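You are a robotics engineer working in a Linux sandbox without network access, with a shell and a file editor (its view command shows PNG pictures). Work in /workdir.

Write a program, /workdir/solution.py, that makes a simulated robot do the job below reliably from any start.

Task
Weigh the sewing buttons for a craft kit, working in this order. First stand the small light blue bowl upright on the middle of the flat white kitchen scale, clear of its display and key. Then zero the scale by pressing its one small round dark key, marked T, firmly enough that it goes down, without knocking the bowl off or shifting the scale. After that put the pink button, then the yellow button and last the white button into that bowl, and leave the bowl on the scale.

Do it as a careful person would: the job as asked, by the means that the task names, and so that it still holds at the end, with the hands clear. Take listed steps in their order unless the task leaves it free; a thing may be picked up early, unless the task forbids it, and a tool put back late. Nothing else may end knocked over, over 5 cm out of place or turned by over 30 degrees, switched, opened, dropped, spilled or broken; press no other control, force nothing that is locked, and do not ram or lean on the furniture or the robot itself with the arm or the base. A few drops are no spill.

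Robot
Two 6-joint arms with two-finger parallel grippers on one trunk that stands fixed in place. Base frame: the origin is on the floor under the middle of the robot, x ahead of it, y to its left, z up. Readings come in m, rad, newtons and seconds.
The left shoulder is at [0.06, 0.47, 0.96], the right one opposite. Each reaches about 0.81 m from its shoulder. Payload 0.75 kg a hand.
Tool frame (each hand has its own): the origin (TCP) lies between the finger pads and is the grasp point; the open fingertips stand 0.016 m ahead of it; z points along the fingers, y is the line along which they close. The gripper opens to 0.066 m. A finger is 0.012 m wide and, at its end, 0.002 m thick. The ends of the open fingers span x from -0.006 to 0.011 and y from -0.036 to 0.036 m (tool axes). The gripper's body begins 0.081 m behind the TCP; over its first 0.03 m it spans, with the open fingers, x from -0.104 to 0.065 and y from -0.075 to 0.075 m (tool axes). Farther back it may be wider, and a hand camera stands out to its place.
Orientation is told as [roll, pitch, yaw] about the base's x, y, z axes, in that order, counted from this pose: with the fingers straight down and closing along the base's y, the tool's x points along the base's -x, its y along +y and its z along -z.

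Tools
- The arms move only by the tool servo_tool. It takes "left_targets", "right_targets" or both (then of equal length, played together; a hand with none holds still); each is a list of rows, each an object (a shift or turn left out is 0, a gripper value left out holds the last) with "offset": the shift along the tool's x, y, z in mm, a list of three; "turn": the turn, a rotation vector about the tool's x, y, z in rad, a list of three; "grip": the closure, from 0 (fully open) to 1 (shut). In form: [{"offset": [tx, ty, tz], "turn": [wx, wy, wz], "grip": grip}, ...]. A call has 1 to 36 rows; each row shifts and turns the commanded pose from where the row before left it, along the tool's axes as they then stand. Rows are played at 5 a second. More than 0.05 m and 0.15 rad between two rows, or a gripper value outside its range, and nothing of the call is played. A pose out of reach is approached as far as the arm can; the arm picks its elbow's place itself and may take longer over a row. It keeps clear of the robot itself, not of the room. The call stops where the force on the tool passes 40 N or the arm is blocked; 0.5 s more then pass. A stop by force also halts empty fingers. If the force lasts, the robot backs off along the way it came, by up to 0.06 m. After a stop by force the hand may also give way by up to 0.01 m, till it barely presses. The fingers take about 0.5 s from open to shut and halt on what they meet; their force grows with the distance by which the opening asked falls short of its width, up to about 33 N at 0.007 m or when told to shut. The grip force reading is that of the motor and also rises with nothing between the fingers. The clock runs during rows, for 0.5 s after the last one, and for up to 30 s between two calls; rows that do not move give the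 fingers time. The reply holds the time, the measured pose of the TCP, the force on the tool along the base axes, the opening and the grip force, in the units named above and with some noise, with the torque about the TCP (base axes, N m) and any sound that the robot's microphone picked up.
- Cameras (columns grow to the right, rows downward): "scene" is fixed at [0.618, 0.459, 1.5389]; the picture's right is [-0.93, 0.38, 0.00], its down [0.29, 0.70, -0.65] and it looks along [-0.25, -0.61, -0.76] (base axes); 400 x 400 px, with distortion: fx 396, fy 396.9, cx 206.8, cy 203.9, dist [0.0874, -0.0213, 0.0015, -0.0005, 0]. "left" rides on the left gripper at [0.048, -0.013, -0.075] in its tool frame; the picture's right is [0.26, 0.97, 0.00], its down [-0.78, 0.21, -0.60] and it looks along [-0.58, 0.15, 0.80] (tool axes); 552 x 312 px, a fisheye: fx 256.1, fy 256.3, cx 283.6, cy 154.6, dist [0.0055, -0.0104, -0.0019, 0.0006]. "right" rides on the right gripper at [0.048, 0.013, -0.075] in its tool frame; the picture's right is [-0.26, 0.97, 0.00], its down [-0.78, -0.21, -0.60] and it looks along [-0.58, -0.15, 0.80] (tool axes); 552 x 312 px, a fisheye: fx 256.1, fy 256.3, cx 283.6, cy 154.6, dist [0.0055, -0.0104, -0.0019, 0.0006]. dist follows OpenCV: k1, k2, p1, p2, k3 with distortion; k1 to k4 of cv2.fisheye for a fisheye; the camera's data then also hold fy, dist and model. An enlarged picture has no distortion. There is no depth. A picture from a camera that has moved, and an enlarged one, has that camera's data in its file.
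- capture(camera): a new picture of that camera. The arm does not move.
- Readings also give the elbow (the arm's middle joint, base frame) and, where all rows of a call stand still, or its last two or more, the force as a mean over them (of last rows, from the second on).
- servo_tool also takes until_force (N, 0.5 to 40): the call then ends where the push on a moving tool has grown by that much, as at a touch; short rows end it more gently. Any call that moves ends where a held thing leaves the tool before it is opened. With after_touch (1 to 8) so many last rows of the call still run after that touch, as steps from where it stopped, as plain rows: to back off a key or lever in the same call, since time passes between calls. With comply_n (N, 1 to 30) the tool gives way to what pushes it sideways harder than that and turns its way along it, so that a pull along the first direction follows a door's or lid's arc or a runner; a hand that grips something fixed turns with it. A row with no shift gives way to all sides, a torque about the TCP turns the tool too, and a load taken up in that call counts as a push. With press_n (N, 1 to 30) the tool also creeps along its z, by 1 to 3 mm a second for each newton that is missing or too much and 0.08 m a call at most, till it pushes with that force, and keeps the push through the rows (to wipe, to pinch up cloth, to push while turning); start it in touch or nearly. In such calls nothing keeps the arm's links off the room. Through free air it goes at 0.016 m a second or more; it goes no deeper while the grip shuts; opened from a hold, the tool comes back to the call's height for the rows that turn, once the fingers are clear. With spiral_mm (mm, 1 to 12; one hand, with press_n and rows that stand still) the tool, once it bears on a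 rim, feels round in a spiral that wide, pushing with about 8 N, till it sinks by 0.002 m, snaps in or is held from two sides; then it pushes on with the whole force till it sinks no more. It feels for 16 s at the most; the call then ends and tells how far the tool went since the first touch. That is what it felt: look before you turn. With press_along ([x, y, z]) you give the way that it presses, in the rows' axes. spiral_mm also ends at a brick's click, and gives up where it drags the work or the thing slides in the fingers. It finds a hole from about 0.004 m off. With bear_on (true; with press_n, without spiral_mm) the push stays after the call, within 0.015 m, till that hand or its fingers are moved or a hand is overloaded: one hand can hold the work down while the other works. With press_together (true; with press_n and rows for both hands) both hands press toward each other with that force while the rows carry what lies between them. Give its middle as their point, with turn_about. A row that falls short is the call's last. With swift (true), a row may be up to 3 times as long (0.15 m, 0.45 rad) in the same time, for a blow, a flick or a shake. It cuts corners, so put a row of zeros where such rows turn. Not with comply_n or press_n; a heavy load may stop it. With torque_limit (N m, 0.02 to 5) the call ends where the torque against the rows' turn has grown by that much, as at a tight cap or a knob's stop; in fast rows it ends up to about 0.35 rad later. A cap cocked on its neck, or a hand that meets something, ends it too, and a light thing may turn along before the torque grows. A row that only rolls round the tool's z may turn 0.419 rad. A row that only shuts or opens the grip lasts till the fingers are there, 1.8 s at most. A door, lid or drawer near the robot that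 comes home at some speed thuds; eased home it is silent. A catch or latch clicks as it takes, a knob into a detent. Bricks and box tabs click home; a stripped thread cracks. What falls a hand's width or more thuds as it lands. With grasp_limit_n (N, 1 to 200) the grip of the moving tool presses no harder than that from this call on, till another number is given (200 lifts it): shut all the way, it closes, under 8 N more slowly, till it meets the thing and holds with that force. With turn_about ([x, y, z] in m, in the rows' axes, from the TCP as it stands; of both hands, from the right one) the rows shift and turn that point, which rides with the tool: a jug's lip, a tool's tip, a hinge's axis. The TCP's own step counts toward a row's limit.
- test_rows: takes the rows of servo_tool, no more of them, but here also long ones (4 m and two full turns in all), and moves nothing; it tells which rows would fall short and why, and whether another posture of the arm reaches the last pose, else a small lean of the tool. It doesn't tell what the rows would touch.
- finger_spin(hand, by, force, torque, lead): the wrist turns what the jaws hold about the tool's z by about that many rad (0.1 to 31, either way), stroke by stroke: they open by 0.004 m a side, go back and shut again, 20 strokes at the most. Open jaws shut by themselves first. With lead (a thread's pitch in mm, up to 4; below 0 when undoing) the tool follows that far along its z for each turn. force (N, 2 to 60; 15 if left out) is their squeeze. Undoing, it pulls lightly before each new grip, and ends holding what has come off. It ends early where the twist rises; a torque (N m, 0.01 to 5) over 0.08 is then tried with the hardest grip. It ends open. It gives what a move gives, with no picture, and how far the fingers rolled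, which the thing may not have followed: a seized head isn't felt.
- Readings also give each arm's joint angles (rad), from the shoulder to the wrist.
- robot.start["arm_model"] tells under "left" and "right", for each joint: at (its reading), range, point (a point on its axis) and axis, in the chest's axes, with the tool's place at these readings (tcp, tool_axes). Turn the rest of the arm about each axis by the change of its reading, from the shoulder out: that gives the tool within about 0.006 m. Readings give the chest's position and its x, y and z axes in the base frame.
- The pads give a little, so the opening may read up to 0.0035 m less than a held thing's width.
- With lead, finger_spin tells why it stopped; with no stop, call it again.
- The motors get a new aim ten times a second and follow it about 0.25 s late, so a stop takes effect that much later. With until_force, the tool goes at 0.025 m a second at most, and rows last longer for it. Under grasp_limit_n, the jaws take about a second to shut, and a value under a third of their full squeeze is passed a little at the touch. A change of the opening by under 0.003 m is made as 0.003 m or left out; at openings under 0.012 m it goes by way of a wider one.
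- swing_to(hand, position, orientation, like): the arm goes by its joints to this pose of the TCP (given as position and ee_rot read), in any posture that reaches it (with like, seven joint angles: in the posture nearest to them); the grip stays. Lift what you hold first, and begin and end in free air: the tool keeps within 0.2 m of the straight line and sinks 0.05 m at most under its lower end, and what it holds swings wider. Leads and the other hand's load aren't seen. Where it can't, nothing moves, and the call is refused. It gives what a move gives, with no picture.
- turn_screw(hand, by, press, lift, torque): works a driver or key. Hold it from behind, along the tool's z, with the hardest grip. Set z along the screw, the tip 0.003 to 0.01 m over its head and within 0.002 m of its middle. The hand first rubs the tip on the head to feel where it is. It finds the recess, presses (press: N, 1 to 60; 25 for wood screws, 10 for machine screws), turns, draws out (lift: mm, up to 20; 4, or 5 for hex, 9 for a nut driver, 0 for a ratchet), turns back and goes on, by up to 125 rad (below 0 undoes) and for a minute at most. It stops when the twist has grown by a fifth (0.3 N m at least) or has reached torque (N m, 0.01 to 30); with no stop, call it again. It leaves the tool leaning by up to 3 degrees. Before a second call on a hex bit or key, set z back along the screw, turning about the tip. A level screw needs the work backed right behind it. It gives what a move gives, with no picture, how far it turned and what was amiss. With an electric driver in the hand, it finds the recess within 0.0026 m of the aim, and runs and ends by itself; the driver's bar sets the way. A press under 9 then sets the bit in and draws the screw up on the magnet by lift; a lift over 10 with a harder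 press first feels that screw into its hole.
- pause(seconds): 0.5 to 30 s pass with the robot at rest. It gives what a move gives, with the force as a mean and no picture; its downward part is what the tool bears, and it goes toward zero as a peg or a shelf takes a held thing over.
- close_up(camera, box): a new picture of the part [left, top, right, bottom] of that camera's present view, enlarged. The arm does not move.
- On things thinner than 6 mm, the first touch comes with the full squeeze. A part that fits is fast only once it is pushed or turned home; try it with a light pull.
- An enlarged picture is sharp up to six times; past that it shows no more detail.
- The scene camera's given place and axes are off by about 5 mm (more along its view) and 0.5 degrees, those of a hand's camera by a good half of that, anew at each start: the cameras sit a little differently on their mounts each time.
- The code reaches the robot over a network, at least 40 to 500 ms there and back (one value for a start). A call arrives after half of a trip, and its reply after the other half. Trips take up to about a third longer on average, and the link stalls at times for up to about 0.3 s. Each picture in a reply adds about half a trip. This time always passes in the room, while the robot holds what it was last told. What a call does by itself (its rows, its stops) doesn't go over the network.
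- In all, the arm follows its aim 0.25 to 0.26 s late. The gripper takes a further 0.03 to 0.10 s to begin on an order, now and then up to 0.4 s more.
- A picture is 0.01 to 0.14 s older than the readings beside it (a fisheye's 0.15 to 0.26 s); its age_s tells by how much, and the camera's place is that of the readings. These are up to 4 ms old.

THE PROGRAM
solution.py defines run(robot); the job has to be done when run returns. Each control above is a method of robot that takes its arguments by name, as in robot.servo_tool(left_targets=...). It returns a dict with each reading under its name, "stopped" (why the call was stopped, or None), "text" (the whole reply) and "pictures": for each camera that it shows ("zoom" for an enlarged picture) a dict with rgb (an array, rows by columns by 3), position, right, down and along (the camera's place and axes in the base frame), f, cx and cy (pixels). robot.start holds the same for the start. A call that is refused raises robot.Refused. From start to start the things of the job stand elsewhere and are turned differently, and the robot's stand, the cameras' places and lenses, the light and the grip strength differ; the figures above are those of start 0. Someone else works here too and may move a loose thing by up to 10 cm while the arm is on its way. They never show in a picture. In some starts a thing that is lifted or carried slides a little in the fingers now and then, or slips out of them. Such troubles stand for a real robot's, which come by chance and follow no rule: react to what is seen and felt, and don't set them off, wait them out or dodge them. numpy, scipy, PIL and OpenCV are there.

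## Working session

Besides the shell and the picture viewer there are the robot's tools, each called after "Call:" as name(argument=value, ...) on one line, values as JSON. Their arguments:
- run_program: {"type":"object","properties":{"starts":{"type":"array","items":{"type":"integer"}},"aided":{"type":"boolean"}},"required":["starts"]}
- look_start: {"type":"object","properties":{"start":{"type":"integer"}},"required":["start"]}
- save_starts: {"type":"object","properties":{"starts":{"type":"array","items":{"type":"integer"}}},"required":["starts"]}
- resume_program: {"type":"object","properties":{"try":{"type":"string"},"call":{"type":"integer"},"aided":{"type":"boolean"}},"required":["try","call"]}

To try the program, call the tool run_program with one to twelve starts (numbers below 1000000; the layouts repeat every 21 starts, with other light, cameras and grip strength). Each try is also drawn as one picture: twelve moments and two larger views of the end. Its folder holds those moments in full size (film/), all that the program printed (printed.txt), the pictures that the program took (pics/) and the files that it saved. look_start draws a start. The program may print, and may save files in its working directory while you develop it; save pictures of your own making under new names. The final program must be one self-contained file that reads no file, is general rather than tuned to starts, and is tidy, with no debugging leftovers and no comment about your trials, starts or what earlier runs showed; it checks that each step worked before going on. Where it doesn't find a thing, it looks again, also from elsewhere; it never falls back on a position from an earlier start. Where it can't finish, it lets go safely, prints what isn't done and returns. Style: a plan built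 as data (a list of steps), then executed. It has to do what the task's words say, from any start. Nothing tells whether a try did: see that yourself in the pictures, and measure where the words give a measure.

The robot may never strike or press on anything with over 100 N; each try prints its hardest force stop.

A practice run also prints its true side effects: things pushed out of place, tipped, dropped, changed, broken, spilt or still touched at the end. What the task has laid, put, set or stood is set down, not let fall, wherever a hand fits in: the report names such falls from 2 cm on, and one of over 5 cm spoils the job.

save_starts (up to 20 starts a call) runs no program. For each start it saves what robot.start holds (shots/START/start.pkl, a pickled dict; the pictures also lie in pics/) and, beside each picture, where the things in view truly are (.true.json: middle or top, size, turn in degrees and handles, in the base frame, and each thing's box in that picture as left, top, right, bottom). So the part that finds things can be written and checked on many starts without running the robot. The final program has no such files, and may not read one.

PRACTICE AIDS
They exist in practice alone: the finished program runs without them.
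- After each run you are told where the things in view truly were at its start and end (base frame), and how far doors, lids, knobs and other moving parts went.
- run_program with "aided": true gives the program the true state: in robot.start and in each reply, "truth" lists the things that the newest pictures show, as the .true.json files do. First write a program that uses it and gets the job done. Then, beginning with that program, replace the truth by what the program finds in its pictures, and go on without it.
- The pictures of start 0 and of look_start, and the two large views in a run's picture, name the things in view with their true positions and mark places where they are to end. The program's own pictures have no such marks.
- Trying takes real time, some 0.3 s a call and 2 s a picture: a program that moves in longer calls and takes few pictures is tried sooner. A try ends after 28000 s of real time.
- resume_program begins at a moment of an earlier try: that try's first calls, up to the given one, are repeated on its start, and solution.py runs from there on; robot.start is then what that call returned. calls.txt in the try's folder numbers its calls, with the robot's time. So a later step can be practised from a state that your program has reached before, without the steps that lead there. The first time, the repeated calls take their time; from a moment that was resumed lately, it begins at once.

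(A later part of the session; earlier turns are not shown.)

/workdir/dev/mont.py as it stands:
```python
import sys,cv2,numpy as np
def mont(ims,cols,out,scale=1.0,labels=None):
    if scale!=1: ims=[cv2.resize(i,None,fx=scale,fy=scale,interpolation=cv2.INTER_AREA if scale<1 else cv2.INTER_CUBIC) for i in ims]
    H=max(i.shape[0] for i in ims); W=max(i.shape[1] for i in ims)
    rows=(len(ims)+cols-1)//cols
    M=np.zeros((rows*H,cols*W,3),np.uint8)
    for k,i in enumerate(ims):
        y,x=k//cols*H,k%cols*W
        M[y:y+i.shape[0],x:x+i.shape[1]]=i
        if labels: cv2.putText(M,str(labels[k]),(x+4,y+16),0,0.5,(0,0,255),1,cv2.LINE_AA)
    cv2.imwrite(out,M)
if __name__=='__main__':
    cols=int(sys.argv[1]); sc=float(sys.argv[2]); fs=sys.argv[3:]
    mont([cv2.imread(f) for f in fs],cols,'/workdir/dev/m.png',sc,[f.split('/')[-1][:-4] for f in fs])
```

```bash
cd /workdir; ls; wc -l src/*.py dev/*.py; cat src/10_head.py src/20_vision.py
```

```text
__pycache__
dev
pics
runs
shots
solution.py
src
start0
   87 src/10_head.py
  198 src/20_vision.py
  217 src/30_hand.py
   50 src/40_match.py
   30 src/50_job.py
   39 dev/base.py
   24 dev/colors.py
  582 dev/core.py
   37 dev/devwrap.py
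   70 dev/fitcam.py
   48 dev/geo.py
   45 dev/kin.py
   14 dev/mont.py
   10 dev/montage.py
   30 dev/shape.py
   17 dev/t_scene.py
   10 dev/tab.py
   29 dev/tips.py
 1537 total
"""Weigh sewing buttons: stand the bowl on the scale, zero it, put three buttons into the bowl.

The scene camera tells roughly where things are.  Each hand's camera is matched to the scale and
to its own fingertips, and then guides that hand from close by.  Heights are finished by touch.
All lengths are in metres, all places in the base frame.
"""
from collections import namedtuple

import cv2
import numpy as np
from scipy.ndimage import gaussian_filter1d
from scipy.optimize import least_squares
from scipy.spatial.transform import Rotation

# ---------------------------------------------------------------- the things

TABLE = 0.76
UP = np.array([0.0, 0.0, 1.0])

# On the scale, the first axis runs from its middle away from the display, the second to the left.
SCALE_HALF = np.array([0.110, 0.085])
SCALE_CORNER = 0.020
SCALE_TOP = TABLE + 0.018
PAN_AT = (0.018, 0.0)
KEY_AT = (-0.086, -0.055)
DISPLAY_AT = (-0.087, 0.0)
DISPLAY_HALF = (0.012, 0.030)

# A round thing: radius and height of its visible outline, and its ranges of hue, saturation, value.
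Round = namedtuple("Round", "name radius height hue saturation value")
BOWL = Round("bowl", 0.0545, 0.045, (160, 230), (0.05, 0.6), (0.35, 2))
KEY = Round("key", 0.009, 0.002, (0, 360), (0, 1), (0, 0.55))
PINK = Round("pink button", 0.0123, 0.0025, (310, 360), (0.13, 0.7), (0.35, 2))
YELLOW = Round("yellow button", 0.0123, 0.0025, (40, 70), (0.25, 1), (0.35, 2))
WHITE = Round("white button", 0.0123, 0.0025, (0, 360), (0, 0.2), (0.45, 2))
BOWL_FLOOR = 0.008
BOWL_WALL_LEAN = np.radians(15)

# ---------------------------------------------------------------- the robot

WORK_MIDDLE = np.array([0.52, 0.0, TABLE])
WORK_RADIUS = 0.42
FULL_OPENING = 0.066
TIP = np.array([0.0035, 0.0, 0.016])          # middle of the fingertips, tool frame
TIP_HALF_WIDTH = 0.0055
FINGERS_DOWN = np.diag([-1.0, 1.0, -1.0])
# What a finger hides from the hand's camera, with a margin: tool frame, y from the finger's inner face.
FINGER_SHADOW = np.array([(0.011, -0.002, 0.018), (-0.005, -0.002, 0.018), (-0.026, 0.0, -0.04), (-0.04, 0.0, -0.085),
                          (-0.04, 0.06, -0.085), (0.02, 0.06, -0.06), (0.021, 0.045, -0.028)])


class Setback(Exception):
    """A step has not worked and may be tried again."""


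def turn(vector):
    return Rotation.from_rotvec(vector).as_matrix()


def turn_vector(matrix):
    return Rotation.from_matrix(matrix).as_rotvec()


def level(angle):
    """The level unit vector with this heading."""
    return np.stack([np.cos(angle), np.sin(angle), np.zeros_like(angle, dtype=float)], axis=-1)


def heading(vector):
    return np.arctan2(vector[1], vector[0])


def apart(a, b):
    """The level distance between places."""
    return np.linalg.norm((np.asarray(a) - b)[..., :2], axis=-1)


def at_height(place, z):
    return np.array([place[0], place[1], z])


def grid(first, second, step):
    """Coordinates of a centred grid with these half sizes, as rows by columns by 1."""
    spans = [np.arange(-round(half / step), round(half / step) + 1) * step for half in (first, second)]
    return [part[..., None] for part in np.meshgrid(*spans)]


# ---------------------------------------------------------------- seeing

class View:
    """A picture with its camera.  What it does not show reads as NaN."""

    def __init__(self, picture, gains=1.0):
        self.rgb = (picture["rgb"] / 255 * gains).astype(np.float32)
        self.origin = np.array(picture["position"], float)
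        self.axes = Rotation.from_matrix(
            np.column_stack([picture[axis] for axis in ("right", "down", "along")])).as_matrix()
        self.focal = np.array([picture["f"], picture.get("fy", picture["f"])])
        self.centre = np.array([picture["cx"], picture["cy"]])
        self.dist = picture.get("dist", np.zeros(5))
        self.fisheye = picture.get("model") == "fisheye"
        if self.fisheye:
            rows, columns = np.indices(self.rgb.shape[:2])
            self.rgb[np.hypot(columns - self.centre[0], rows - self.centre[1]) > 1.03 * self.focal[0]] = np.nan

    def pixels(self, points):
        x, y, z = np.moveaxis((points - self.origin) @ self.axes, -1, 0)
        if self.fisheye:
            off = np.hypot(x, y) + 1e-9
            angle = np.arctan2(off, z)
            stretch = angle * np.polyval([*self.dist[::-1], 1], angle ** 2) / off
            return np.stack([x * stretch, y * stretch], -1) * self.focal + self.centre
        k1, k2, p1, p2, k3 = self.dist
        x, y = (np.clip(part / np.maximum(z, 1e-6), -2, 2) for part in (x, y))
        r2 = x * x + y * y
        stretch = np.polyval([k3, k2, k1, 1], np.minimum(r2, 1))
        return np.stack([x * stretch + 2 * p1 * x * y + p2 * (r2 + 2 * x * x),
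                         y * stretch + 2 * p2 * x * y + p1 * (r2 + 2 * y * y)], -1) * self.focal + self.centre

    def colours(self, points):
        """The colours at an array (rows by columns by 3) of places."""
        return cv2.remap(self.rgb, self.pixels(points).astype(np.float32), None, cv2.INTER_LINEAR,
                         borderMode=cv2.BORDER_CONSTANT, borderValue=(np.nan,) * 3)

    def from_above(self, middle, half, step):
        """The places of a level square around a middle, and their colours."""
        x, y = grid(half, half, step)
        places = middle + x * [1, 0, 0] + y * [0, 1, 0]
        return places, self.colours(places)

    def hide(self, outline):
        """Mark what lies within this closed line of places as not shown."""
        line = np.concatenate(np.linspace(outline, np.roll(outline, -1, 0), 12, axis=1))
        mask = cv2.fillPoly(np.zeros(self.rgb.shape[:2], np.uint8), [self.pixels(line).astype(np.int32)], 1)
        self.rgb[mask > 0] = np.nan

    def edges(self, points, normals, span):
        """The strongest edge within span of each point along its normal, where that stretch is shown."""
        steps = np.linspace(-span, span, 41)
        profiles = self.colours(points[:, None] + steps[:, None] * normals[:, None])
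        shown = np.isfinite(profiles).all((1, 2))
        slope = np.linalg.norm(gaussian_filter1d(profiles[shown], 1.2, axis=1, order=1, mode="nearest"), axis=2)
        near_peak = np.abs(steps - steps[slope.argmax(1)][:, None]) < 0.4 * span
        weight = np.maximum(slope - 0.6 * slope.max(1, keepdims=True), 1e-9) * near_peak
        return points[shown] + (weight @ steps / weight.sum(1))[:, None] * normals[shown]


def hsv(colours):
    return np.moveaxis(cv2.cvtColor(np.nan_to_num(colours), cv2.COLOR_RGB2HSV), -1, 0)


def summed(image, kernel):
    return cv2.filter2D(image.astype(np.float32), -1, kernel / np.abs(kernel).sum(), borderType=cv2.BORDER_CONSTANT)


class Scale:
    """The place and heading of the scale's top."""

    def __init__(self, x, y, yaw):
        self.middle = np.array([x, y, SCALE_TOP])
        self.yaw = yaw
        self.axes = level(np.array([yaw, yaw + np.pi / 2]))

    def point(self, local):
        return self.middle + np.asarray(local) @ self.axes

    def outside(self, points):
        """How far places lie outside the outline, seen from above."""
        beyond = np.abs((points - self.middle) @ self.axes.T) - (SCALE_HALF - SCALE_CORNER)
        return np.linalg.norm(np.maximum(beyond, 0), axis=-1) + np.minimum(beyond.max(-1), 0) - SCALE_CORNER

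    def edges(self, view, span):
        """Where the view shows the outline, looking within span of where it should be."""
        points, normals = [], []
        for axis in (0, 1):
            along = np.linspace(-1, 1, 25)[:, None] * (SCALE_HALF[1 - axis] - SCALE_CORNER) * self.axes[1 - axis]
            for normal in (self.axes[axis], -self.axes[axis]):
                points.append(self.middle + SCALE_HALF[axis] * normal + along)
                normals.append(np.tile(normal, (len(along), 1)))
        return view.edges(np.vstack(points), np.vstack(normals), span)

    def white_gains(self, view):
        """The factors for red, green and blue that make the top come out white in this view."""
        colours = view.colours(self.point(np.concatenate(grid(*(SCALE_HALF - 0.01), 0.005), -1))).reshape(-1, 3)
        colours = colours[np.nan_to_num(colours).min(1) > 0.5]
        if len(colours) < 50:
            return np.ones(3)
        white = np.median(colours[colours.max(1) <= np.percentile(colours.max(1), 50)], 0)
        return white.mean() / white


def rough_scale(view):
    """The white oblong of the scale's size in this view, either way round, or None."""
    step = 0.005
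    places, colours = view.from_above(at_height(WORK_MIDDLE, SCALE_TOP), WORK_RADIUS, step)
    _, saturation, value = hsv(colours)
    white = (saturation < 0.25) & (value > 0.65)
    x, y = grid(0.16, 0.16, step)
    best, found = 0.4, None
    for yaw in np.radians(np.arange(0, 180, 4)):
        outside = Scale(0, 0, yaw).outside(x * [1, 0, 0] + y * [0, 1, 0])
        score = summed(white, (outside < 0) & (outside > -0.03)) - summed(white, (outside > 0) & (outside < 0.015))
        if score.max() > best:
            best, found = score.max(), Scale(*places.reshape(-1, 3)[score.argmax(), :2], yaw)
    return found


def find_scale(view):
    """The scale as this view shows it, with its key at the right corner, or None."""
    rough = rough_scale(view)
    if rough is None:
        return None
    pose = [*rough.middle[:2], rough.yaw]
    for span in (0.015, 0.006):
        edges = Scale(*pose).edges(view, span)
        if len(edges) < 60:
            return None
        fit = least_squares(lambda p: Scale(*p).outside(edges), pose, loss="cauchy", f_scale=span / 5)
        pose = fit.x
    if np.sum(np.abs(fit.fun) < 0.003) < 60:
        return None
    circles = np.array([0.6, 1.7])[:, None, None] * KEY.radius * level(np.linspace(0, 2 * np.pi, 16))
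    for scale in (Scale(*pose), Scale(*pose + [0, 0, np.pi])):
        key, around = hsv(view.colours(scale.point(KEY_AT) + circles))[2]
        if 0 < key.mean() < 0.85 * np.percentile(around, 20):
            return scale
    return None


def round_candidates(view, thing, near, reach):
    """Rough middles and radii of circles with the thing's size and colour, the best first."""
    step = min(thing.radius / 12, 0.002)
    places, colours = view.from_above(near, reach + 1.3 * thing.radius, step)
    colours = cv2.GaussianBlur(colours, (3, 3), 0)
    dx, dy = (cv2.Sobel(colours, -1, *order, scale=1 / 8) for order in ((1, 0), (0, 1)))
    shown = np.isfinite(dx + dy).all(2)
    dx, dy = np.nan_to_num(dx), np.nan_to_num(dy)
    power = (dx * dx + dy * dy).sum(2)
    weight = shown / np.maximum(power, 0.03 ** 2)
    cos2, sin2 = weight * (dx * dx - dy * dy).sum(2), weight * 2 * (dx * dy).sum(2)
    tinted = shown.copy()
    for part, (low, high) in zip(hsv(colours), (thing.hue, thing.saturation, thing.value)):
        tinted &= (part >= low) & (part <= high)

    x, y = (part[..., 0] for part in grid(1.3 * thing.radius, 1.3 * thing.radius, step))
    radius, angle = np.hypot(x, y), np.arctan2(y, x)
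    face = radius < 0.85 * thing.radius
    share = summed(tinted, face) / np.maximum(summed(shown, face), 0.15)
    sizes = thing.radius * np.linspace(0.9, 1.1, 5)
    scores = []
    for size in sizes:
        ring = np.exp(-((radius - size) / step) ** 2)
        aligned = summed(cos2, ring * np.cos(2 * angle)) + summed(sin2, ring * np.sin(2 * angle))
        scores.append(aligned * 2 / np.pi / np.maximum(summed(shown, ring), 0.5))
    score = np.max(scores, 0) * np.minimum(share / 0.7, 1) * (share > 0.4) * (apart(places, near) < reach)
    for _ in range(3):
        peak = np.unravel_index(score.argmax(), score.shape)
        if score[peak] < 0.35:
            return
        yield places[peak], sizes[np.argmax([each[peak] for each in scores])]
        score[apart(places, places[peak]) < thing.radius] = 0


def find_round(view, thing, near, reach, doubt=0.003):
    """The middle of a round thing's foot, within reach of a place, or None.

    The outline's apparent size corrects the height of that place, which is off by about doubt.
    """
    normals = level(np.linspace(0, 2 * np.pi, 72, endpoint=False))
    for middle, radius in round_candidates(view, thing, near + thing.height * UP, reach):
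        grain = max(np.linalg.norm(middle - view.origin) / view.focal[0], 0.03 * thing.radius)
        for span in (3 * grain, 2 * grain):
            edges = view.edges(middle + radius * normals, normals, span)
            fit = least_squares(lambda p: np.append(apart(edges[:, :2], p[:2]) - p[2], 0), [*middle[:2], radius],
                                loss="cauchy", f_scale=grain / 2)
            middle, radius = np.array([*fit.x[:2], middle[2]]), fit.x[2]
        agreeing = np.sum(np.abs(fit.fun) < grain)
        if agreeing < max(22, 0.55 * len(edges)) or abs(radius / thing.radius - 1) > 0.16:
            continue
        size_doubt = (view.origin[2] - middle[2]) * 0.4 * grain / thing.radius * len(normals) / agreeing
        trust = doubt ** 2 / (doubt ** 2 + size_doubt ** 2)
        return middle + trust * (thing.radius / radius - 1) * (middle - view.origin) - thing.height * UP
    return None
```

```bash
cd /workdir; cat src/30_hand.py src/40_match.py
```

```text
# ---------------------------------------------------------------- moving

def attitude(yaw, lean=0.0, toward=None):
    """Tool axes with the camera facing yaw and the fingers leaning out of the vertical toward a heading."""
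    toward = yaw if toward is None else toward
    return turn(lean * level(toward - np.pi / 2)) @ turn(yaw * UP) @ FINGERS_DOWN


def between(start, end, stride, swing):
    """Even poses from after start up to end, at most stride and swing apart."""
    rotation = turn_vector(start[1].T @ end[1])
    count = int(max(np.linalg.norm(end[0] - start[0]) / stride, np.linalg.norm(rotation) / swing)) + 1
    return [(start[0] + part * (end[0] - start[0]), start[1] @ turn(part * rotation))
            for part in np.arange(1, count + 1) / count]


class Chain:
    """An arm's kinematics, from the robot's own model of it."""

    def __init__(self, start, side):
        model = start["arm_model"][side]
        chest, chest_axes = np.array(start["chest position"]), np.array(start["chest axes"])
        self.moving = np.linalg.norm(model["axis"], axis=1) > 0.5
        self.angles = np.array(model["at"])[self.moving]
        self.points = chest + np.array(model["point"])[self.moving] @ chest_axes
        self.axes = np.array(model["axis"])[self.moving] @ chest_axes
        self.tcp = chest + np.array(model["tcp"]) @ chest_axes
        self.tool = Rotation.from_matrix((np.array(model["tool_axes"]) @ chest_axes).T).as_matrix()
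        self.shoulder, elbow, _, wrist, _ = self.points[1:]
        self.stretch = np.linalg.norm(elbow - self.shoulder) + np.linalg.norm(wrist - elbow)
        self.wrist = self.tool.T @ (wrist - self.tcp)

    def forward(self, angles):
        """The tool's pose at these joint angles, and the Jacobian."""
        rotation, offset, points, axes = np.eye(3), np.zeros(3), [], []
        for point, axis, change in zip(self.points, self.axes, angles - self.angles):
            points.append(rotation @ point + offset)
            axes.append(rotation @ axis)
            rotation = rotation @ turn(axis * change)
            offset = points[-1] - rotation @ point
        place = rotation @ self.tcp + offset
        return (place, rotation @ self.tool), np.hstack([np.cross(axes, place - points), axes]).T

    def inverse(self, pose, angles):
        """The joint angles for a pose, near the given ones."""
        for _ in range(20):
            (place, axes), jacobian = self.forward(angles)
            error = np.append(pose[0] - place, turn_vector(pose[1] @ axes.T))
            if np.abs(error).max() < 2e-5:
                break
            change = jacobian.T @ np.linalg.solve(jacobian @ jacobian.T + 1e-4 * np.eye(6), error)
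            angles = angles + np.clip(change, -0.2, 0.2)
        return angles


class Hand:
    """One arm.  Its poses are (fingertip place, tool axes), corrected by what its camera has shown."""

    # Friction makes each joint trail its command; these are first guesses (rad) for either way of turning.
    LAG_BACK = np.array([-0.003, -0.030, -0.005, -0.006, -0.009, -0.005])
    LAG_FORTH = np.array([0.003, 0.007, 0.008, 0.006, 0.002, 0.005])
    SIGHT = np.array([-0.38, 0.0, 0.925])       # what lies this way from the fingertips shows between them
    TRAVEL_HEIGHT = SCALE_TOP + 0.09

    def __init__(self, robot, side):
        self.robot, self.side = robot, side
        self.sign = 1 if side == "left" else -1
        self.chain = Chain(robot.start, side)
        self.reading = robot.start
        self.command = self.read_pose()
        self.lag_back, self.lag_forth = self.LAG_BACK.copy(), self.LAG_FORTH.copy()
        self.twist = np.eye(3)          # true tool axes within the read ones
        self.shift = np.zeros(3)        # true TCP less the read one
        self.mount = np.zeros(3)        # true camera place less the told one, tool frame
        self.gains = np.ones(3)
        self.parked = False

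    def read(self, name):
        return np.array(self.reading[f"{self.side}_{name}"])

    def read_pose(self):
        return self.read("position"), Rotation.from_euler("xyz", self.read("ee_rot")).as_matrix() @ FINGERS_DOWN

    def pose(self):
        place, axes = self.read_pose()
        return place + self.shift + axes @ self.twist @ TIP, axes @ self.twist

    def as_read(self, pose):
        return pose[0] - pose[1] @ TIP - self.shift, pose[1] @ self.twist.T

    def outward(self, place):
        """The heading from the shoulder to a place."""
        return heading(place - self.chain.shoulder)

    def reaches(self, pose):
        place, axes = self.as_read(pose)
        return np.linalg.norm(place + axes @ self.chain.wrist - self.chain.shoulder) < 0.985 * self.chain.stretch

    def least_lean(self, poses_at, start=0.0):
        """The least lean of the fingers, from start on, at which all of poses_at(lean) are in reach."""
        for lean in np.arange(start, np.radians(60), np.radians(1)):
            if all(self.reaches(pose) for pose in poses_at(lean)):
                return lean
        raise Setback(f"out of the {self.side} hand's reach")

    def joints(self):
        """The joint angles, and how far the command is ahead of them."""
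        angles = self.chain.inverse(self.read_pose(), self.read("joint angles")[self.chain.moving])
        return angles, self.chain.inverse(self.command, angles) - angles

    def send(self, commands, opening=None, **options):
        """Play commanded TCP poses, then rest so that readings and pictures are steady."""
        grip = {} if opening is None else {"grip": float(np.clip(1 - opening / FULL_OPENING, 0, 1))}
        rows = []
        for command in commands:
            for place, axes in between(self.command, command, 0.045, 0.14):
                rows.append({"offset": (1000 * self.command[1].T @ (place - self.command[0])).tolist(),
                             "turn": turn_vector(self.command[1].T @ axes).tolist(), **grip})
                self.command = place, axes
        rows += [{"offset": [0, 0, 0], **grip}] * 2
        self.parked = False
        for part in np.array_split(rows, len(rows) // 36 + 1):
            try:
                self.reading = self.robot.servo_tool(**{f"{self.side}_targets": list(part)}, **options)
                trouble = self.reading["stopped"]
            except self.robot.Refused as refusal:
                trouble = refusal
            if trouble:
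                self.command = self.read_pose()
                raise Setback(f"the {self.side} arm was stopped: {trouble}")

    def move(self, *poses, opening=None, stride=0.025):
        """Go straight through the poses, leading each joint by its lag, and learn that lag anew."""
        angles, lag = self.joints()
        last, commands = self.read_pose(), []
        for pose in map(self.as_read, poses):
            for part in between(last, pose, stride, 0.11):
                angles, before = self.chain.inverse(part, angles), angles
                lag = np.clip(lag + 8 * (angles - before), self.lag_back, self.lag_forth)
                commands.append(self.chain.forward(angles + lag)[0])
            last = pose
        self.send(commands, opening)
        seen = np.clip(self.joints()[1], 2 * self.LAG_BACK - 0.02, 2 * self.LAG_FORTH + 0.02)
        self.lag_back, self.lag_forth = (np.where((lag <= self.lag_back) | (seen < self.lag_back), seen, self.lag_back),
                                         np.where((lag >= self.lag_forth) | (seen > self.lag_forth), seen, self.lag_forth))

    def drawn_back(self, pose):
        """The pose drawn back along the fingers to a height at which they clear everything."""
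        tip, axes = pose
        return tip + axes[:, 2] * max(self.TRAVEL_HEIGHT - tip[2], 0) / axes[2, 2], axes

    def travel(self, pose, opening=None):
        """Go to a pose, over the top of everything unless it is close by."""
        here = self.pose()
        if apart(here[0], pose[0]) < 0.02 and np.linalg.norm(turn_vector(here[1].T @ pose[1])) < 0.3:
            self.move(pose, opening=opening)
            return
        if here[0][2] < self.TRAVEL_HEIGHT - 0.01:
            self.move(self.drawn_back(here))
        self.move(self.drawn_back(pose), pose, opening=opening)

    def park(self):
        if not self.parked:
            self.travel((self.chain.shoulder + [0.3, 0.05 * self.sign, 0.02], attitude(0.17 * self.sign)))
            self.parked = True

    def grip(self, opening, **options):
        """Set the opening, and return the one that came of it."""
        self.send([self.command], opening, **options)
        return float(self.read("width"))

    def push(self):
        """How hard the hand is pushed upward, friction included."""
        return float(self.read("mean force")[2])

    def lower(self, floor, force, step=0.0015):
        """Go on down in short steps until the push has grown by force (True) or the tips are at floor (False)."""
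        least = self.push()
        for _ in range(int((self.pose()[0][2] - floor + 0.02) / step)):
            if self.pose()[0][2] < floor + step / 2:
                break
            self.send([(self.command[0] - step * UP, self.command[1])])
            least = min(least, self.push())
            if self.push() - least > force:
                return True
        return False

    def sighting(self, place, beyond):
        """A pose that has a place in sight between the fingers, this far beyond their tips."""
        def poses_at(lean):
            axes = attitude(self.outward(place), lean)
            return [(place - beyond * axes @ self.SIGHT, axes)]
        return poses_at(self.least_lean(poses_at))[0]

    def shoot(self):
        return self.robot.capture(camera=self.side)["pictures"][self.side], self.read_pose(), float(self.read("width"))

    def view(self, shot, with_fingers=False):
        """A shot of this hand's camera as a view from where that camera truly was."""
        picture, (place, axes), opening = shot
        view = View(picture, self.gains)
        view.origin, view.axes = self.camera(view.origin, view.axes, place, axes)
        for side in () if with_fingers else (1, -1):
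            outline = (FINGER_SHADOW + [0, opening / 2, 0]) * [1, side, 1]
            view.hide(place + self.shift + outline @ (axes @ self.twist).T)
        return view

    def camera(self, told_origin, told_axes, place, axes):
        """The camera's true place and axes, from the told ones and the tool's read pose."""
        true_axes = axes @ self.twist
        return (place + self.shift + true_axes @ (axes.T @ (told_origin - place) + self.mount),
                true_axes @ axes.T @ told_axes)

    def look(self):
        return self.view(self.shoot())


# ---------------------------------------------------------------- matching a hand's camera

def fit_to_scale(hand, shots, scale, first_guess=None):
    """Set the hand's twist and shift so that its shots show the scale's outline where the scale is."""
    told = [View(shot[0]) for shot in shots]

    def misfit(values):
        hand.twist, hand.shift = turn(values[:3]), values[3:]
        parts = [values[:3] / 0.07, values[3:] / 0.02]
        for shot, view, rays in zip(shots, told, edge_rays):
            origin, axes = hand.camera(view.origin, view.axes, *shot[1])
            rays = rays @ axes.T
            parts.append(scale.outside(origin + rays * (SCALE_TOP - origin[2]) / rays[:, 2:]) / 0.001)
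        return np.concatenate(parts)

    guess = first_guess or scale
    for span in (0.025, 0.012, 0.005, 0.004):
        edge_rays = [(guess.edges(view, span) - view.origin) @ view.axes for view in map(hand.view, shots)]
        start = np.append(turn_vector(hand.twist), hand.shift)
        fit = least_squares(misfit, start, loss="cauchy", f_scale=span / 0.005, x_scale=[0.05] * 3 + [0.01] * 3)
        agreeing = np.sum(np.abs(misfit(fit.x)[6:]) < 2)
        guess = scale
    if agreeing < 40 * len(shots) or np.linalg.norm(hand.shift) > 0.06 or np.linalg.norm(fit.x[:3]) > 0.25:
        hand.twist, hand.shift = np.eye(3), np.zeros(3)
        raise Setback(f"the {hand.side} camera does not show the scale as expected")


def fit_to_fingertips(hand, shot):
    """Set where the camera sits on the hand, from a shot of the dark fingertips before the white scale."""
    _, (place, axes), opening = shot
    view = hand.view(shot, with_fingers=True)
    tcp, axes = place + hand.shift, axes @ hand.twist
    camera = axes.T @ (view.origin - tcp)
    x, y = grid(0.014, 0.014, 0.0002)
    rays = []
    for side in (1, -1):
        window = TIP + [TIP_HALF_WIDTH, side * opening / 2, 0] + x * [1, 0, 0] + y * [0, 1, 0]
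        value = hsv(view.colours(tcp + window @ axes.T))[2]
        count, labels, stats, _ = cv2.connectedComponentsWithStats((value < 0.6 * value.max()).astype(np.uint8))
        if count < 2 or not 0.08 < stats[1:, cv2.CC_STAT_AREA].max() / value.size < 0.7:
            raise Setback(f"the {hand.side} fingertips do not show against the scale")
        finger = window[labels == 1 + stats[1:, cv2.CC_STAT_AREA].argmax()]
        rays.append(finger[np.argmax(finger @ [1, -0.6 * side, 0])] - camera)
    corners = np.array(rays) * opening / (rays[0][1] - rays[1][1])
    change = TIP + [TIP_HALF_WIDTH, 0, 0] - corners.mean(0) - camera
    if np.linalg.norm(hand.mount + change) > 0.015:
        raise Setback(f"the {hand.side} fingertips are not where they should show")
    hand.mount = hand.mount + change
```

```bash
cd /workdir; cat src/50_job.py dev/devwrap.py dev/build.sh; ls runs; ls runs/007_start0 runs/007_start0/pics; cat runs/007_start0/notes.txt
```

```text
class Job:
    def __init__(self, robot):
        self.robot = robot
        self.hands = {side: Hand(robot, side) for side in ("left", "right")}

def run(robot):
    job = Job(robot)
    scale = find_scale(View(robot.start["pictures"]["scene"]))
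    for hand in job.hands.values():
        hand.park()
    T = robot.start['truth']
    for hand in job.hands.values():
        hand.travel(hand.sighting(scale.middle, 0.28), opening=FULL_OPENING)
        shots = [hand.shoot()]
        view = hand.view(shots[0])
        hand.gains = scale.white_gains(view)
        fit_to_scale(hand, shots, scale, rough_scale(view))
        note('one', hand.side, np.degrees(turn_vector(hand.twist)), hand.shift*1000)
        hand.travel(hand.sighting(scale.middle, 0.12), opening=0.04)
        shots.append(hand.shoot())
        fit_to_fingertips(hand, shots[1])
        fit_to_scale(hand, shots, scale)
        note('two', hand.side, np.degrees(turn_vector(hand.twist)), hand.shift*1000, hand.mount*1000)
        keep(hand.side, shots, scale.middle, scale.yaw, hand.twist, hand.shift, hand.mount)
        for t in T:
            if t['name'] not in (('button',) if hand.sign > 0 else ('small bowl', 'kitchen scale tare button')): continue
            p = np.array(t['centre']); p[2] += 0.02*(t['name']=='small bowl')
            hand.travel(hand.sighting(p, 0.1), opening=FULL_OPENING); keep('far', hand.side, t, hand.shoot())
            hand.travel(hand.sighting(p, 0.035), opening=FULL_OPENING); keep('near', hand.side, t, hand.shoot())
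        hand.park()


import pickle, traceback
LOG=[]; KEEP=[]; NOTES=[]
def note(*a):
    NOTES.append(' '.join(str(np.round(x,1)) if isinstance(x,(np.ndarray,float)) else str(x) for x in a))
def keep(*a): KEEP.append(a)
class Proxy:
    def __init__(s,robot): s.r=robot; s.start=robot.start; s.Refused=robot.Refused; LOG.append(('start',{},robot.start))
    def __getattr__(s,n):
        f=getattr(s.r,n)
        def g(**k):
            r=f(**k); LOG.append((n,k,r)); return r
        return g
_move=Hand.move
def _logged_move(self,*poses,**k):
    _move(self,*poses,**k); p,R=self.pose(); g=poses[-1]
    note(f'  [{len(LOG)-1}] mv',self.side[0],g[0]*1000,'err',(p-g[0])*1000,np.degrees(turn_vector(R@g[1].T)),'F',self.push(),'w',float(self.read('width'))*1000)
Hand.move=_logged_move
_lower=Hand.lower
def _logged_lower(self,*a,**k):
    n=len(LOG); f=self.push(); r=_lower(self,*a,**k)
    note(f'  [{len(LOG)-1}] lower',r,'tip',self.pose()[0]*1000,'F',f,' '.join(f"{x[2][self.side+'_mean force'][2]:.1f}@{x[2][self.side+'_position'][2]*1000:.1f}" for x in LOG[n:])); return r
Hand.lower=_logged_lower
_grip=Hand.grip
def _logged_grip(self,*a,**k):
    r=_grip(self,*a,**k); note(f'  [{len(LOG)-1}] grip',a[0]*1000.,'->',r*1000,'gf',float(self.read('gripper_force')),'F',self.push()); return r
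Hand.grip=_logged_grip
_find=find_round
def find_round(view,thing,near,reach,*a,**k):
    r=_find(view,thing,near,reach,*a,**k); note(f'  [{len(LOG)-1}] find',thing.name,'near',near*1000,reach*1000,'->',None if r is None else (r-near)*1000)
    keep('find',len(LOG)-1,view.origin,view.axes,thing.name,near,reach,r); return r
_run=run
def run(robot):
    try: _run(Proxy(robot))
    except Exception: traceback.print_exc(); NOTES.append(traceback.format_exc())
    pickle.dump((LOG,KEEP),open('log.pkl','wb')); open('notes.txt','w').write('\n'.join(NOTES)+'\n')
#!/bin/bash
cd /workdir; cat src/[1-9]*.py > dev/core.py
if [ "$1" = final ]; then cp dev/core.py solution.py; else cat dev/core.py dev/devwrap.py > solution.py; fi
python3 -m py_compile solution.py && wc -l dev/core.py
003_start0
004_start0
004_start1
004_start12
005_start0
005_start12
006_start1
007_start0
007_start1
007_start12
runs/007_start0:
calls.txt
film
film.png
log.pkl
notes.txt
pics
printed.txt
solution.py

runs/007_start0/pics:
000_left.json
000_left.png
000_right.json
000_right.png
000_scene.json
000_scene.png
006_left.json
006_left.png
008_left.json
008_left.png
011_left.json
011_left.png
014_left.json
014_left.png
018_left.json
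018_left.png
020_left.json
020_left.png
024_left.json
024_left.png
028_left.json
028_left.png
033_right.json
033_right.png
036_right.json
036_right.png
  [1] mv l [359.9 520.  980. ] err [-0.6 -2.6 -4.1] [-1.4 -0.1  0.2] F -2.6 w 66.0
  [2] mv r [ 360.3 -520.   980. ] err [-0.3 -2.5  0.2] [-1.  -0.2  0.2] F 5.9 w 66.0
  [3] mv l [ 422.1   58.1 1022.1] err [ 3.  -0.4  5.3] [-0.4 -0.9  0.4] F -10.1 w 66.0
one left [-2.1  0.   4.4] [-2.2 -3.7 -0.5]
  [5] mv l [469.2   4.6 878.3] err [-3.1 -0.8 -0.6] [ 0.7 -0.  -0.8] F -0.9 w 40.0
two left [-1.5 -0.4  4.5] [-3.4 -0.7  1.3] [-0.4  2.4  3.1]
  [7] mv l [408.1 148.8 854.5] err [-1.1 -1.2 -1.4] [-0.2  0.1  0.6] F 2.6 w 66.0
  [9] mv l [407.  147.7 868. ] err [-1.1  2.5 -4.7] [ 0.2  0.3 -0. ] F -8.4 w 66.0
  [10] mv l [426.2 132.  794.4] err [ 3.1 -2.4  8.1] [-0.5 -0.4  0.3] F 4.9 w 66.0
  [12] mv l [428.8 130.2 868. ] err [-1.8  1.7 -3.8] [ 0.2  0.3 -0.4] F -8.0 w 66.0
  [13] mv l [359.3 166.1 854.5] err [ 2.6 -1.2  4.1] [-0.4 -0.7  0.1] F 4.4 w 66.0
  [15] mv l [376.7 148.5 794.4] err [ 0.3 -0.5 -0.9] [ 0.1  0.1 -0.1] F 5.2 w 66.0
  [17] mv l [377.1 147.8 868. ] err [-1.7  1.2 -0.9] [ 0.1  0.3 -0.1] F -8.2 w 66.0
  [18] mv l [420.6  68.3 854.5] err [-1.1  1.  -2.3] [0.4 0.2 0.3] F 0.2 w 66.0
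  [20] mv l [419.6  69.1 868. ] err [ 0.5 -0.3 -2.7] [-0.1 -0.1  0. ] F -7.8 w 66.0
  [21] mv l [437.1  49.9 794.4] err [ 1.3 -2.2  5.6] [-0.2 -0.3  0.4] F 5.1 w 66.0
  [23] mv l [438.2  48.  868. ] err [-0.7  0.9 -6.5] [ 0.3  0.3 -0.6] F -7.8 w 66.0
  [24] mv l [359.9 520.  980. ] err [-3.1 -2.1  0.2] [-0.6 -0.8  0.1] F -8.2 w 66.0
  [25] mv r [ 435.2 -117.7 1037. ] err [  0.8   1.1 -12.2] [-1.5  0.8  0.2] F -6.4 w 66.0
one right [ 0.6 -2.9 -0.6] [-4.2 11.7  3.2]
  [27] mv r [478.1 -77.4 888.2] err [-1.6 -1.6  0.8] [-0.2  0.  -0. ] F -2.6 w 40.0
Traceback (most recent call last):
  File "solution.py", line 617, in run
    try: _run(Proxy(robot))
         ~~~~^^^^^^^^^^^^^^
  File "solution.py", line 573, in run
    fit_to_fingertips(hand, shots[1])
    ~~~~~~~~~~~~~~~~~^^^^^^^^^^^^^^^^
  File "solution.py", line 549, in fit_to_fingertips
    raise Setback(f"the {hand.side} fingertips are not where they should show")
<run_path>.Setback: the right fingertips are not where they should show
```

```bash
cd /workdir; cat runs/007_start12/notes.txt; grep -v mv runs/007_start1/notes.txt; python3 dev/mont.py 2 1 runs/007_start0/pics/008_left.png runs/007_start0/pics/036_right.png runs/007_start1/pics/036_right.png runs/007_start12/pics/036_right.png; ls runs/007_start1/pics runs/007_start12/pics | grep png
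```

```text
  [1] mv l [360.1 520.  980. ] err [-1.  -0.2 -0.5] [-1.4 -0.4 -0.2] F -3.5 w 66.1
  [2] mv r [ 360.1 -520.   980. ] err [-0.5  0.8 -2.4] [ 1.3 -0.2  0.1] F -3.8 w 66.1
  [3] mv l [ 362.9   81.  1037. ] err [ 0.5 -2.2  1.9] [ 0.3 -1.   0.7] F -11.0 w 66.1
one left [-5.5 -2.8 -2.1] [ -7.2 -17.1   1.6]
  [5] mv l [400.2  33.  889. ] err [-3.2  0.6  0.5] [ 0.4 -0.1 -0.1] F -1.8 w 40.0
two left [-5.9 -4.8 -1.8] [-10.3 -10.5  -6.2] [ 2.3 -2.6 -0.9]
  [7] mv l [487.4 213.6 854.5] err [-2.4 -1.8 -2.6] [-0.1  0.8  0.2] F 5.6 w 66.1
  [9] mv l [485.3 211.8 868. ] err [ 2.5 -1.6 -0.8] [-0.3 -0.1 -0.2] F -8.1 w 66.1
  [10] mv l [508.6 200.8 794.4] err [ 1.6 -0.1 -0.8] [ 0.  -0.1  0.2] F 5.7 w 66.1
  [12] mv l [510.1 200.7 868. ] err [-2.8  1.2 -2.1] [-0.1  0.1 -0.1] F -8.7 w 66.1
  [13] mv l [383.4 208.9 854.5] err [-0.1  0.9 -4.2] [ 0.4 -0.   0.1] F 3.0 w 66.1
  [15] mv l [383.4 209.7 868. ] err [ 5.4 -4.6  4.9] [-0.3 -0.2 -0.1] F -8.9 w 66.1
  [16] mv l [402.7 193.4 794.4] err [ 2.3 -0.2  5.9] [-0.2 -0.7  0.2] F 5.6 w 66.1
  [18] mv l [404.1 193.4 868. ] err [-0.5  0.2  0.4] [-0.2  0.1 -0.4] F -8.9 w 66.1
  [19] mv l [339.7 238.2 854.5] err [-1.2  3.4  1.5] [ 0.3 -0.1  0.3] F 5.9 w 66.1
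  [21] mv l [338.5 241.6 868. ] err [-2.2  0.9  2.8] [-0.4  0.  -0.4] F -9.4 w 66.1
  [22] mv l [358.8 222.5 794.4] err [-2.  -0.9 -0.7] [0.3 0.1 0.2] F 6.1 w 66.1
  [24] mv l [356.9 221.2 868. ] err [ 0.8 -0.3 -2.5] [-0. -0.  0.] F -9.2 w 66.1
  [25] mv l [360.1 520.  980. ] err [-3.5 -0.7 -3.9] [-1.1  0.7  0. ] F -5.4 w 66.1
  [26] mv r [ 362.4  -86.6 1037. ] err [-0.8 -0.1  4.4] [-0.2 -1.  -0.9] F -7.4 w 66.1
one right [-1.3 -0.9 -3.1] [ 0.   1.8 -5.1]
  [28] mv r [400.  -38.8 889. ] err [ 0.1 -0.1 -0.6] [-0.   0.2  0.6] F -1.9 w 40.0
two right [-1.1 -0.5 -3. ] [-3.3 -0.1  6.2] [-4.7 -0.4  9.8]
  [30] mv r [ 452.7 -198.6  895.5] err [-1.6  1.4  0.5] [ 0.2 -0.  -0. ] F -1.0 w 66.1
  [32] mv r [ 473.1 -184.6  835.4] err [-2.2 -0.3 -1.4] [ 0.1  0.1 -0. ] F 4.7 w 66.1
  [34] mv r [ 470.9 -184.9  868. ] err [ 0.2 -1.7  3.4] [-0.1  0.1  0.1] F -7.8 w 66.1
  [35] mv r [322.5 -86.4 871.5] err [3.3 1.6 1.7] [ 0.2 -0.8 -0.5] F -1.7 w 66.1
  [37] mv r [336.5 -66.  811.4] err [ 0.8  1.4 -3.4] [-0.1  0.1  0. ] F 4.7 w 66.1
  [39] mv r [337.4 -64.5 868. ] err [-4.5 -4.9 -6.2] [-1.1  0.7  0.5] F -7.7 w 66.1
  [40] mv r [ 360.1 -520.   980. ] err [0.1 1.8 0.2] [ 1.2 -0.6 -0. ] F -5.0 w 66.1
one left [-2.6  2.1  1.9] [10.7  5.7  3.3]
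two left [-2.8  1.8  1.9] [9.3 5.1 0.5] [ 1.2  0.6 -1.9]
one right [ 2.8 -1.1 -5.1] [ 6.8 16.4  0.3]
Traceback (most recent call last):
  File "solution.py", line 617, in run
    try: _run(Proxy(robot))
         ~~~~^^^^^^^^^^^^^^
  File "solution.py", line 573, in run
    fit_to_fingertips(hand, shots[1])
    ~~~~~~~~~~~~~~~~~^^^^^^^^^^^^^^^^
  File "solution.py", line 549, in fit_to_fingertips
    raise Setback(f"the {hand.side} fingertips are not where they should show")
<run_path>.Setback: the right fingertips are not where they should show

000_left.png
000_right.png
000_scene.png
005_left.png
008_left.png
010_left.png
014_left.png
017_left.png
021_left.png
025_left.png
028_left.png
034_right.png
036_right.png
000_left.png
000_right.png
000_scene.png
005_left.png
008_left.png
011_left.png
014_left.png
018_left.png
022_left.png
025_left.png
029_left.png
035_right.png
037_right.png
040_right.png
042_right.png
046_right.png
048_right.png[ WARN:0@0.029] global loadsave.cpp:275 findDecoder imread_('runs/007_start12/pics/036_right.png'): can't open/read file: check file path/integrity
Traceback (most recent call last):
  File "/workdir/dev/mont.py", line 14, in <module>
    mont([cv2.imread(f) for f in fs],cols,'/workdir/dev/m.png',sc,[f.split('/')[-1][:-4] for f in fs])
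    ~~~~^^^^^^^^^^^^^^^^^^^^^^^^^^^^^^^^^^^^^^^^^^^^^^^^^^^^^^^^^^^^^^^^^^^^^^^^^^^^^^^^^^^^^^^^^^^^^^
  File "/workdir/dev/mont.py", line 4, in mont
    H=max(i.shape[0] for i in ims); W=max(i.shape[1] for i in ims)
  File "/workdir/dev/mont.py", line 4, in <genexpr>
    H=max(i.shape[0] for i in ims); W=max(i.shape[1] for i in ims)
          ^^^^^^^
AttributeError: 'NoneType' object has no attribute 'shape'
```

```bash
cd /workdir; python3 dev/mont.py 2 1 runs/007_start0/pics/008_left.png runs/007_start0/pics/036_right.png runs/007_start1/pics/036_right.png runs/007_start12/pics/037_right.png
```

```text
(no output)
```

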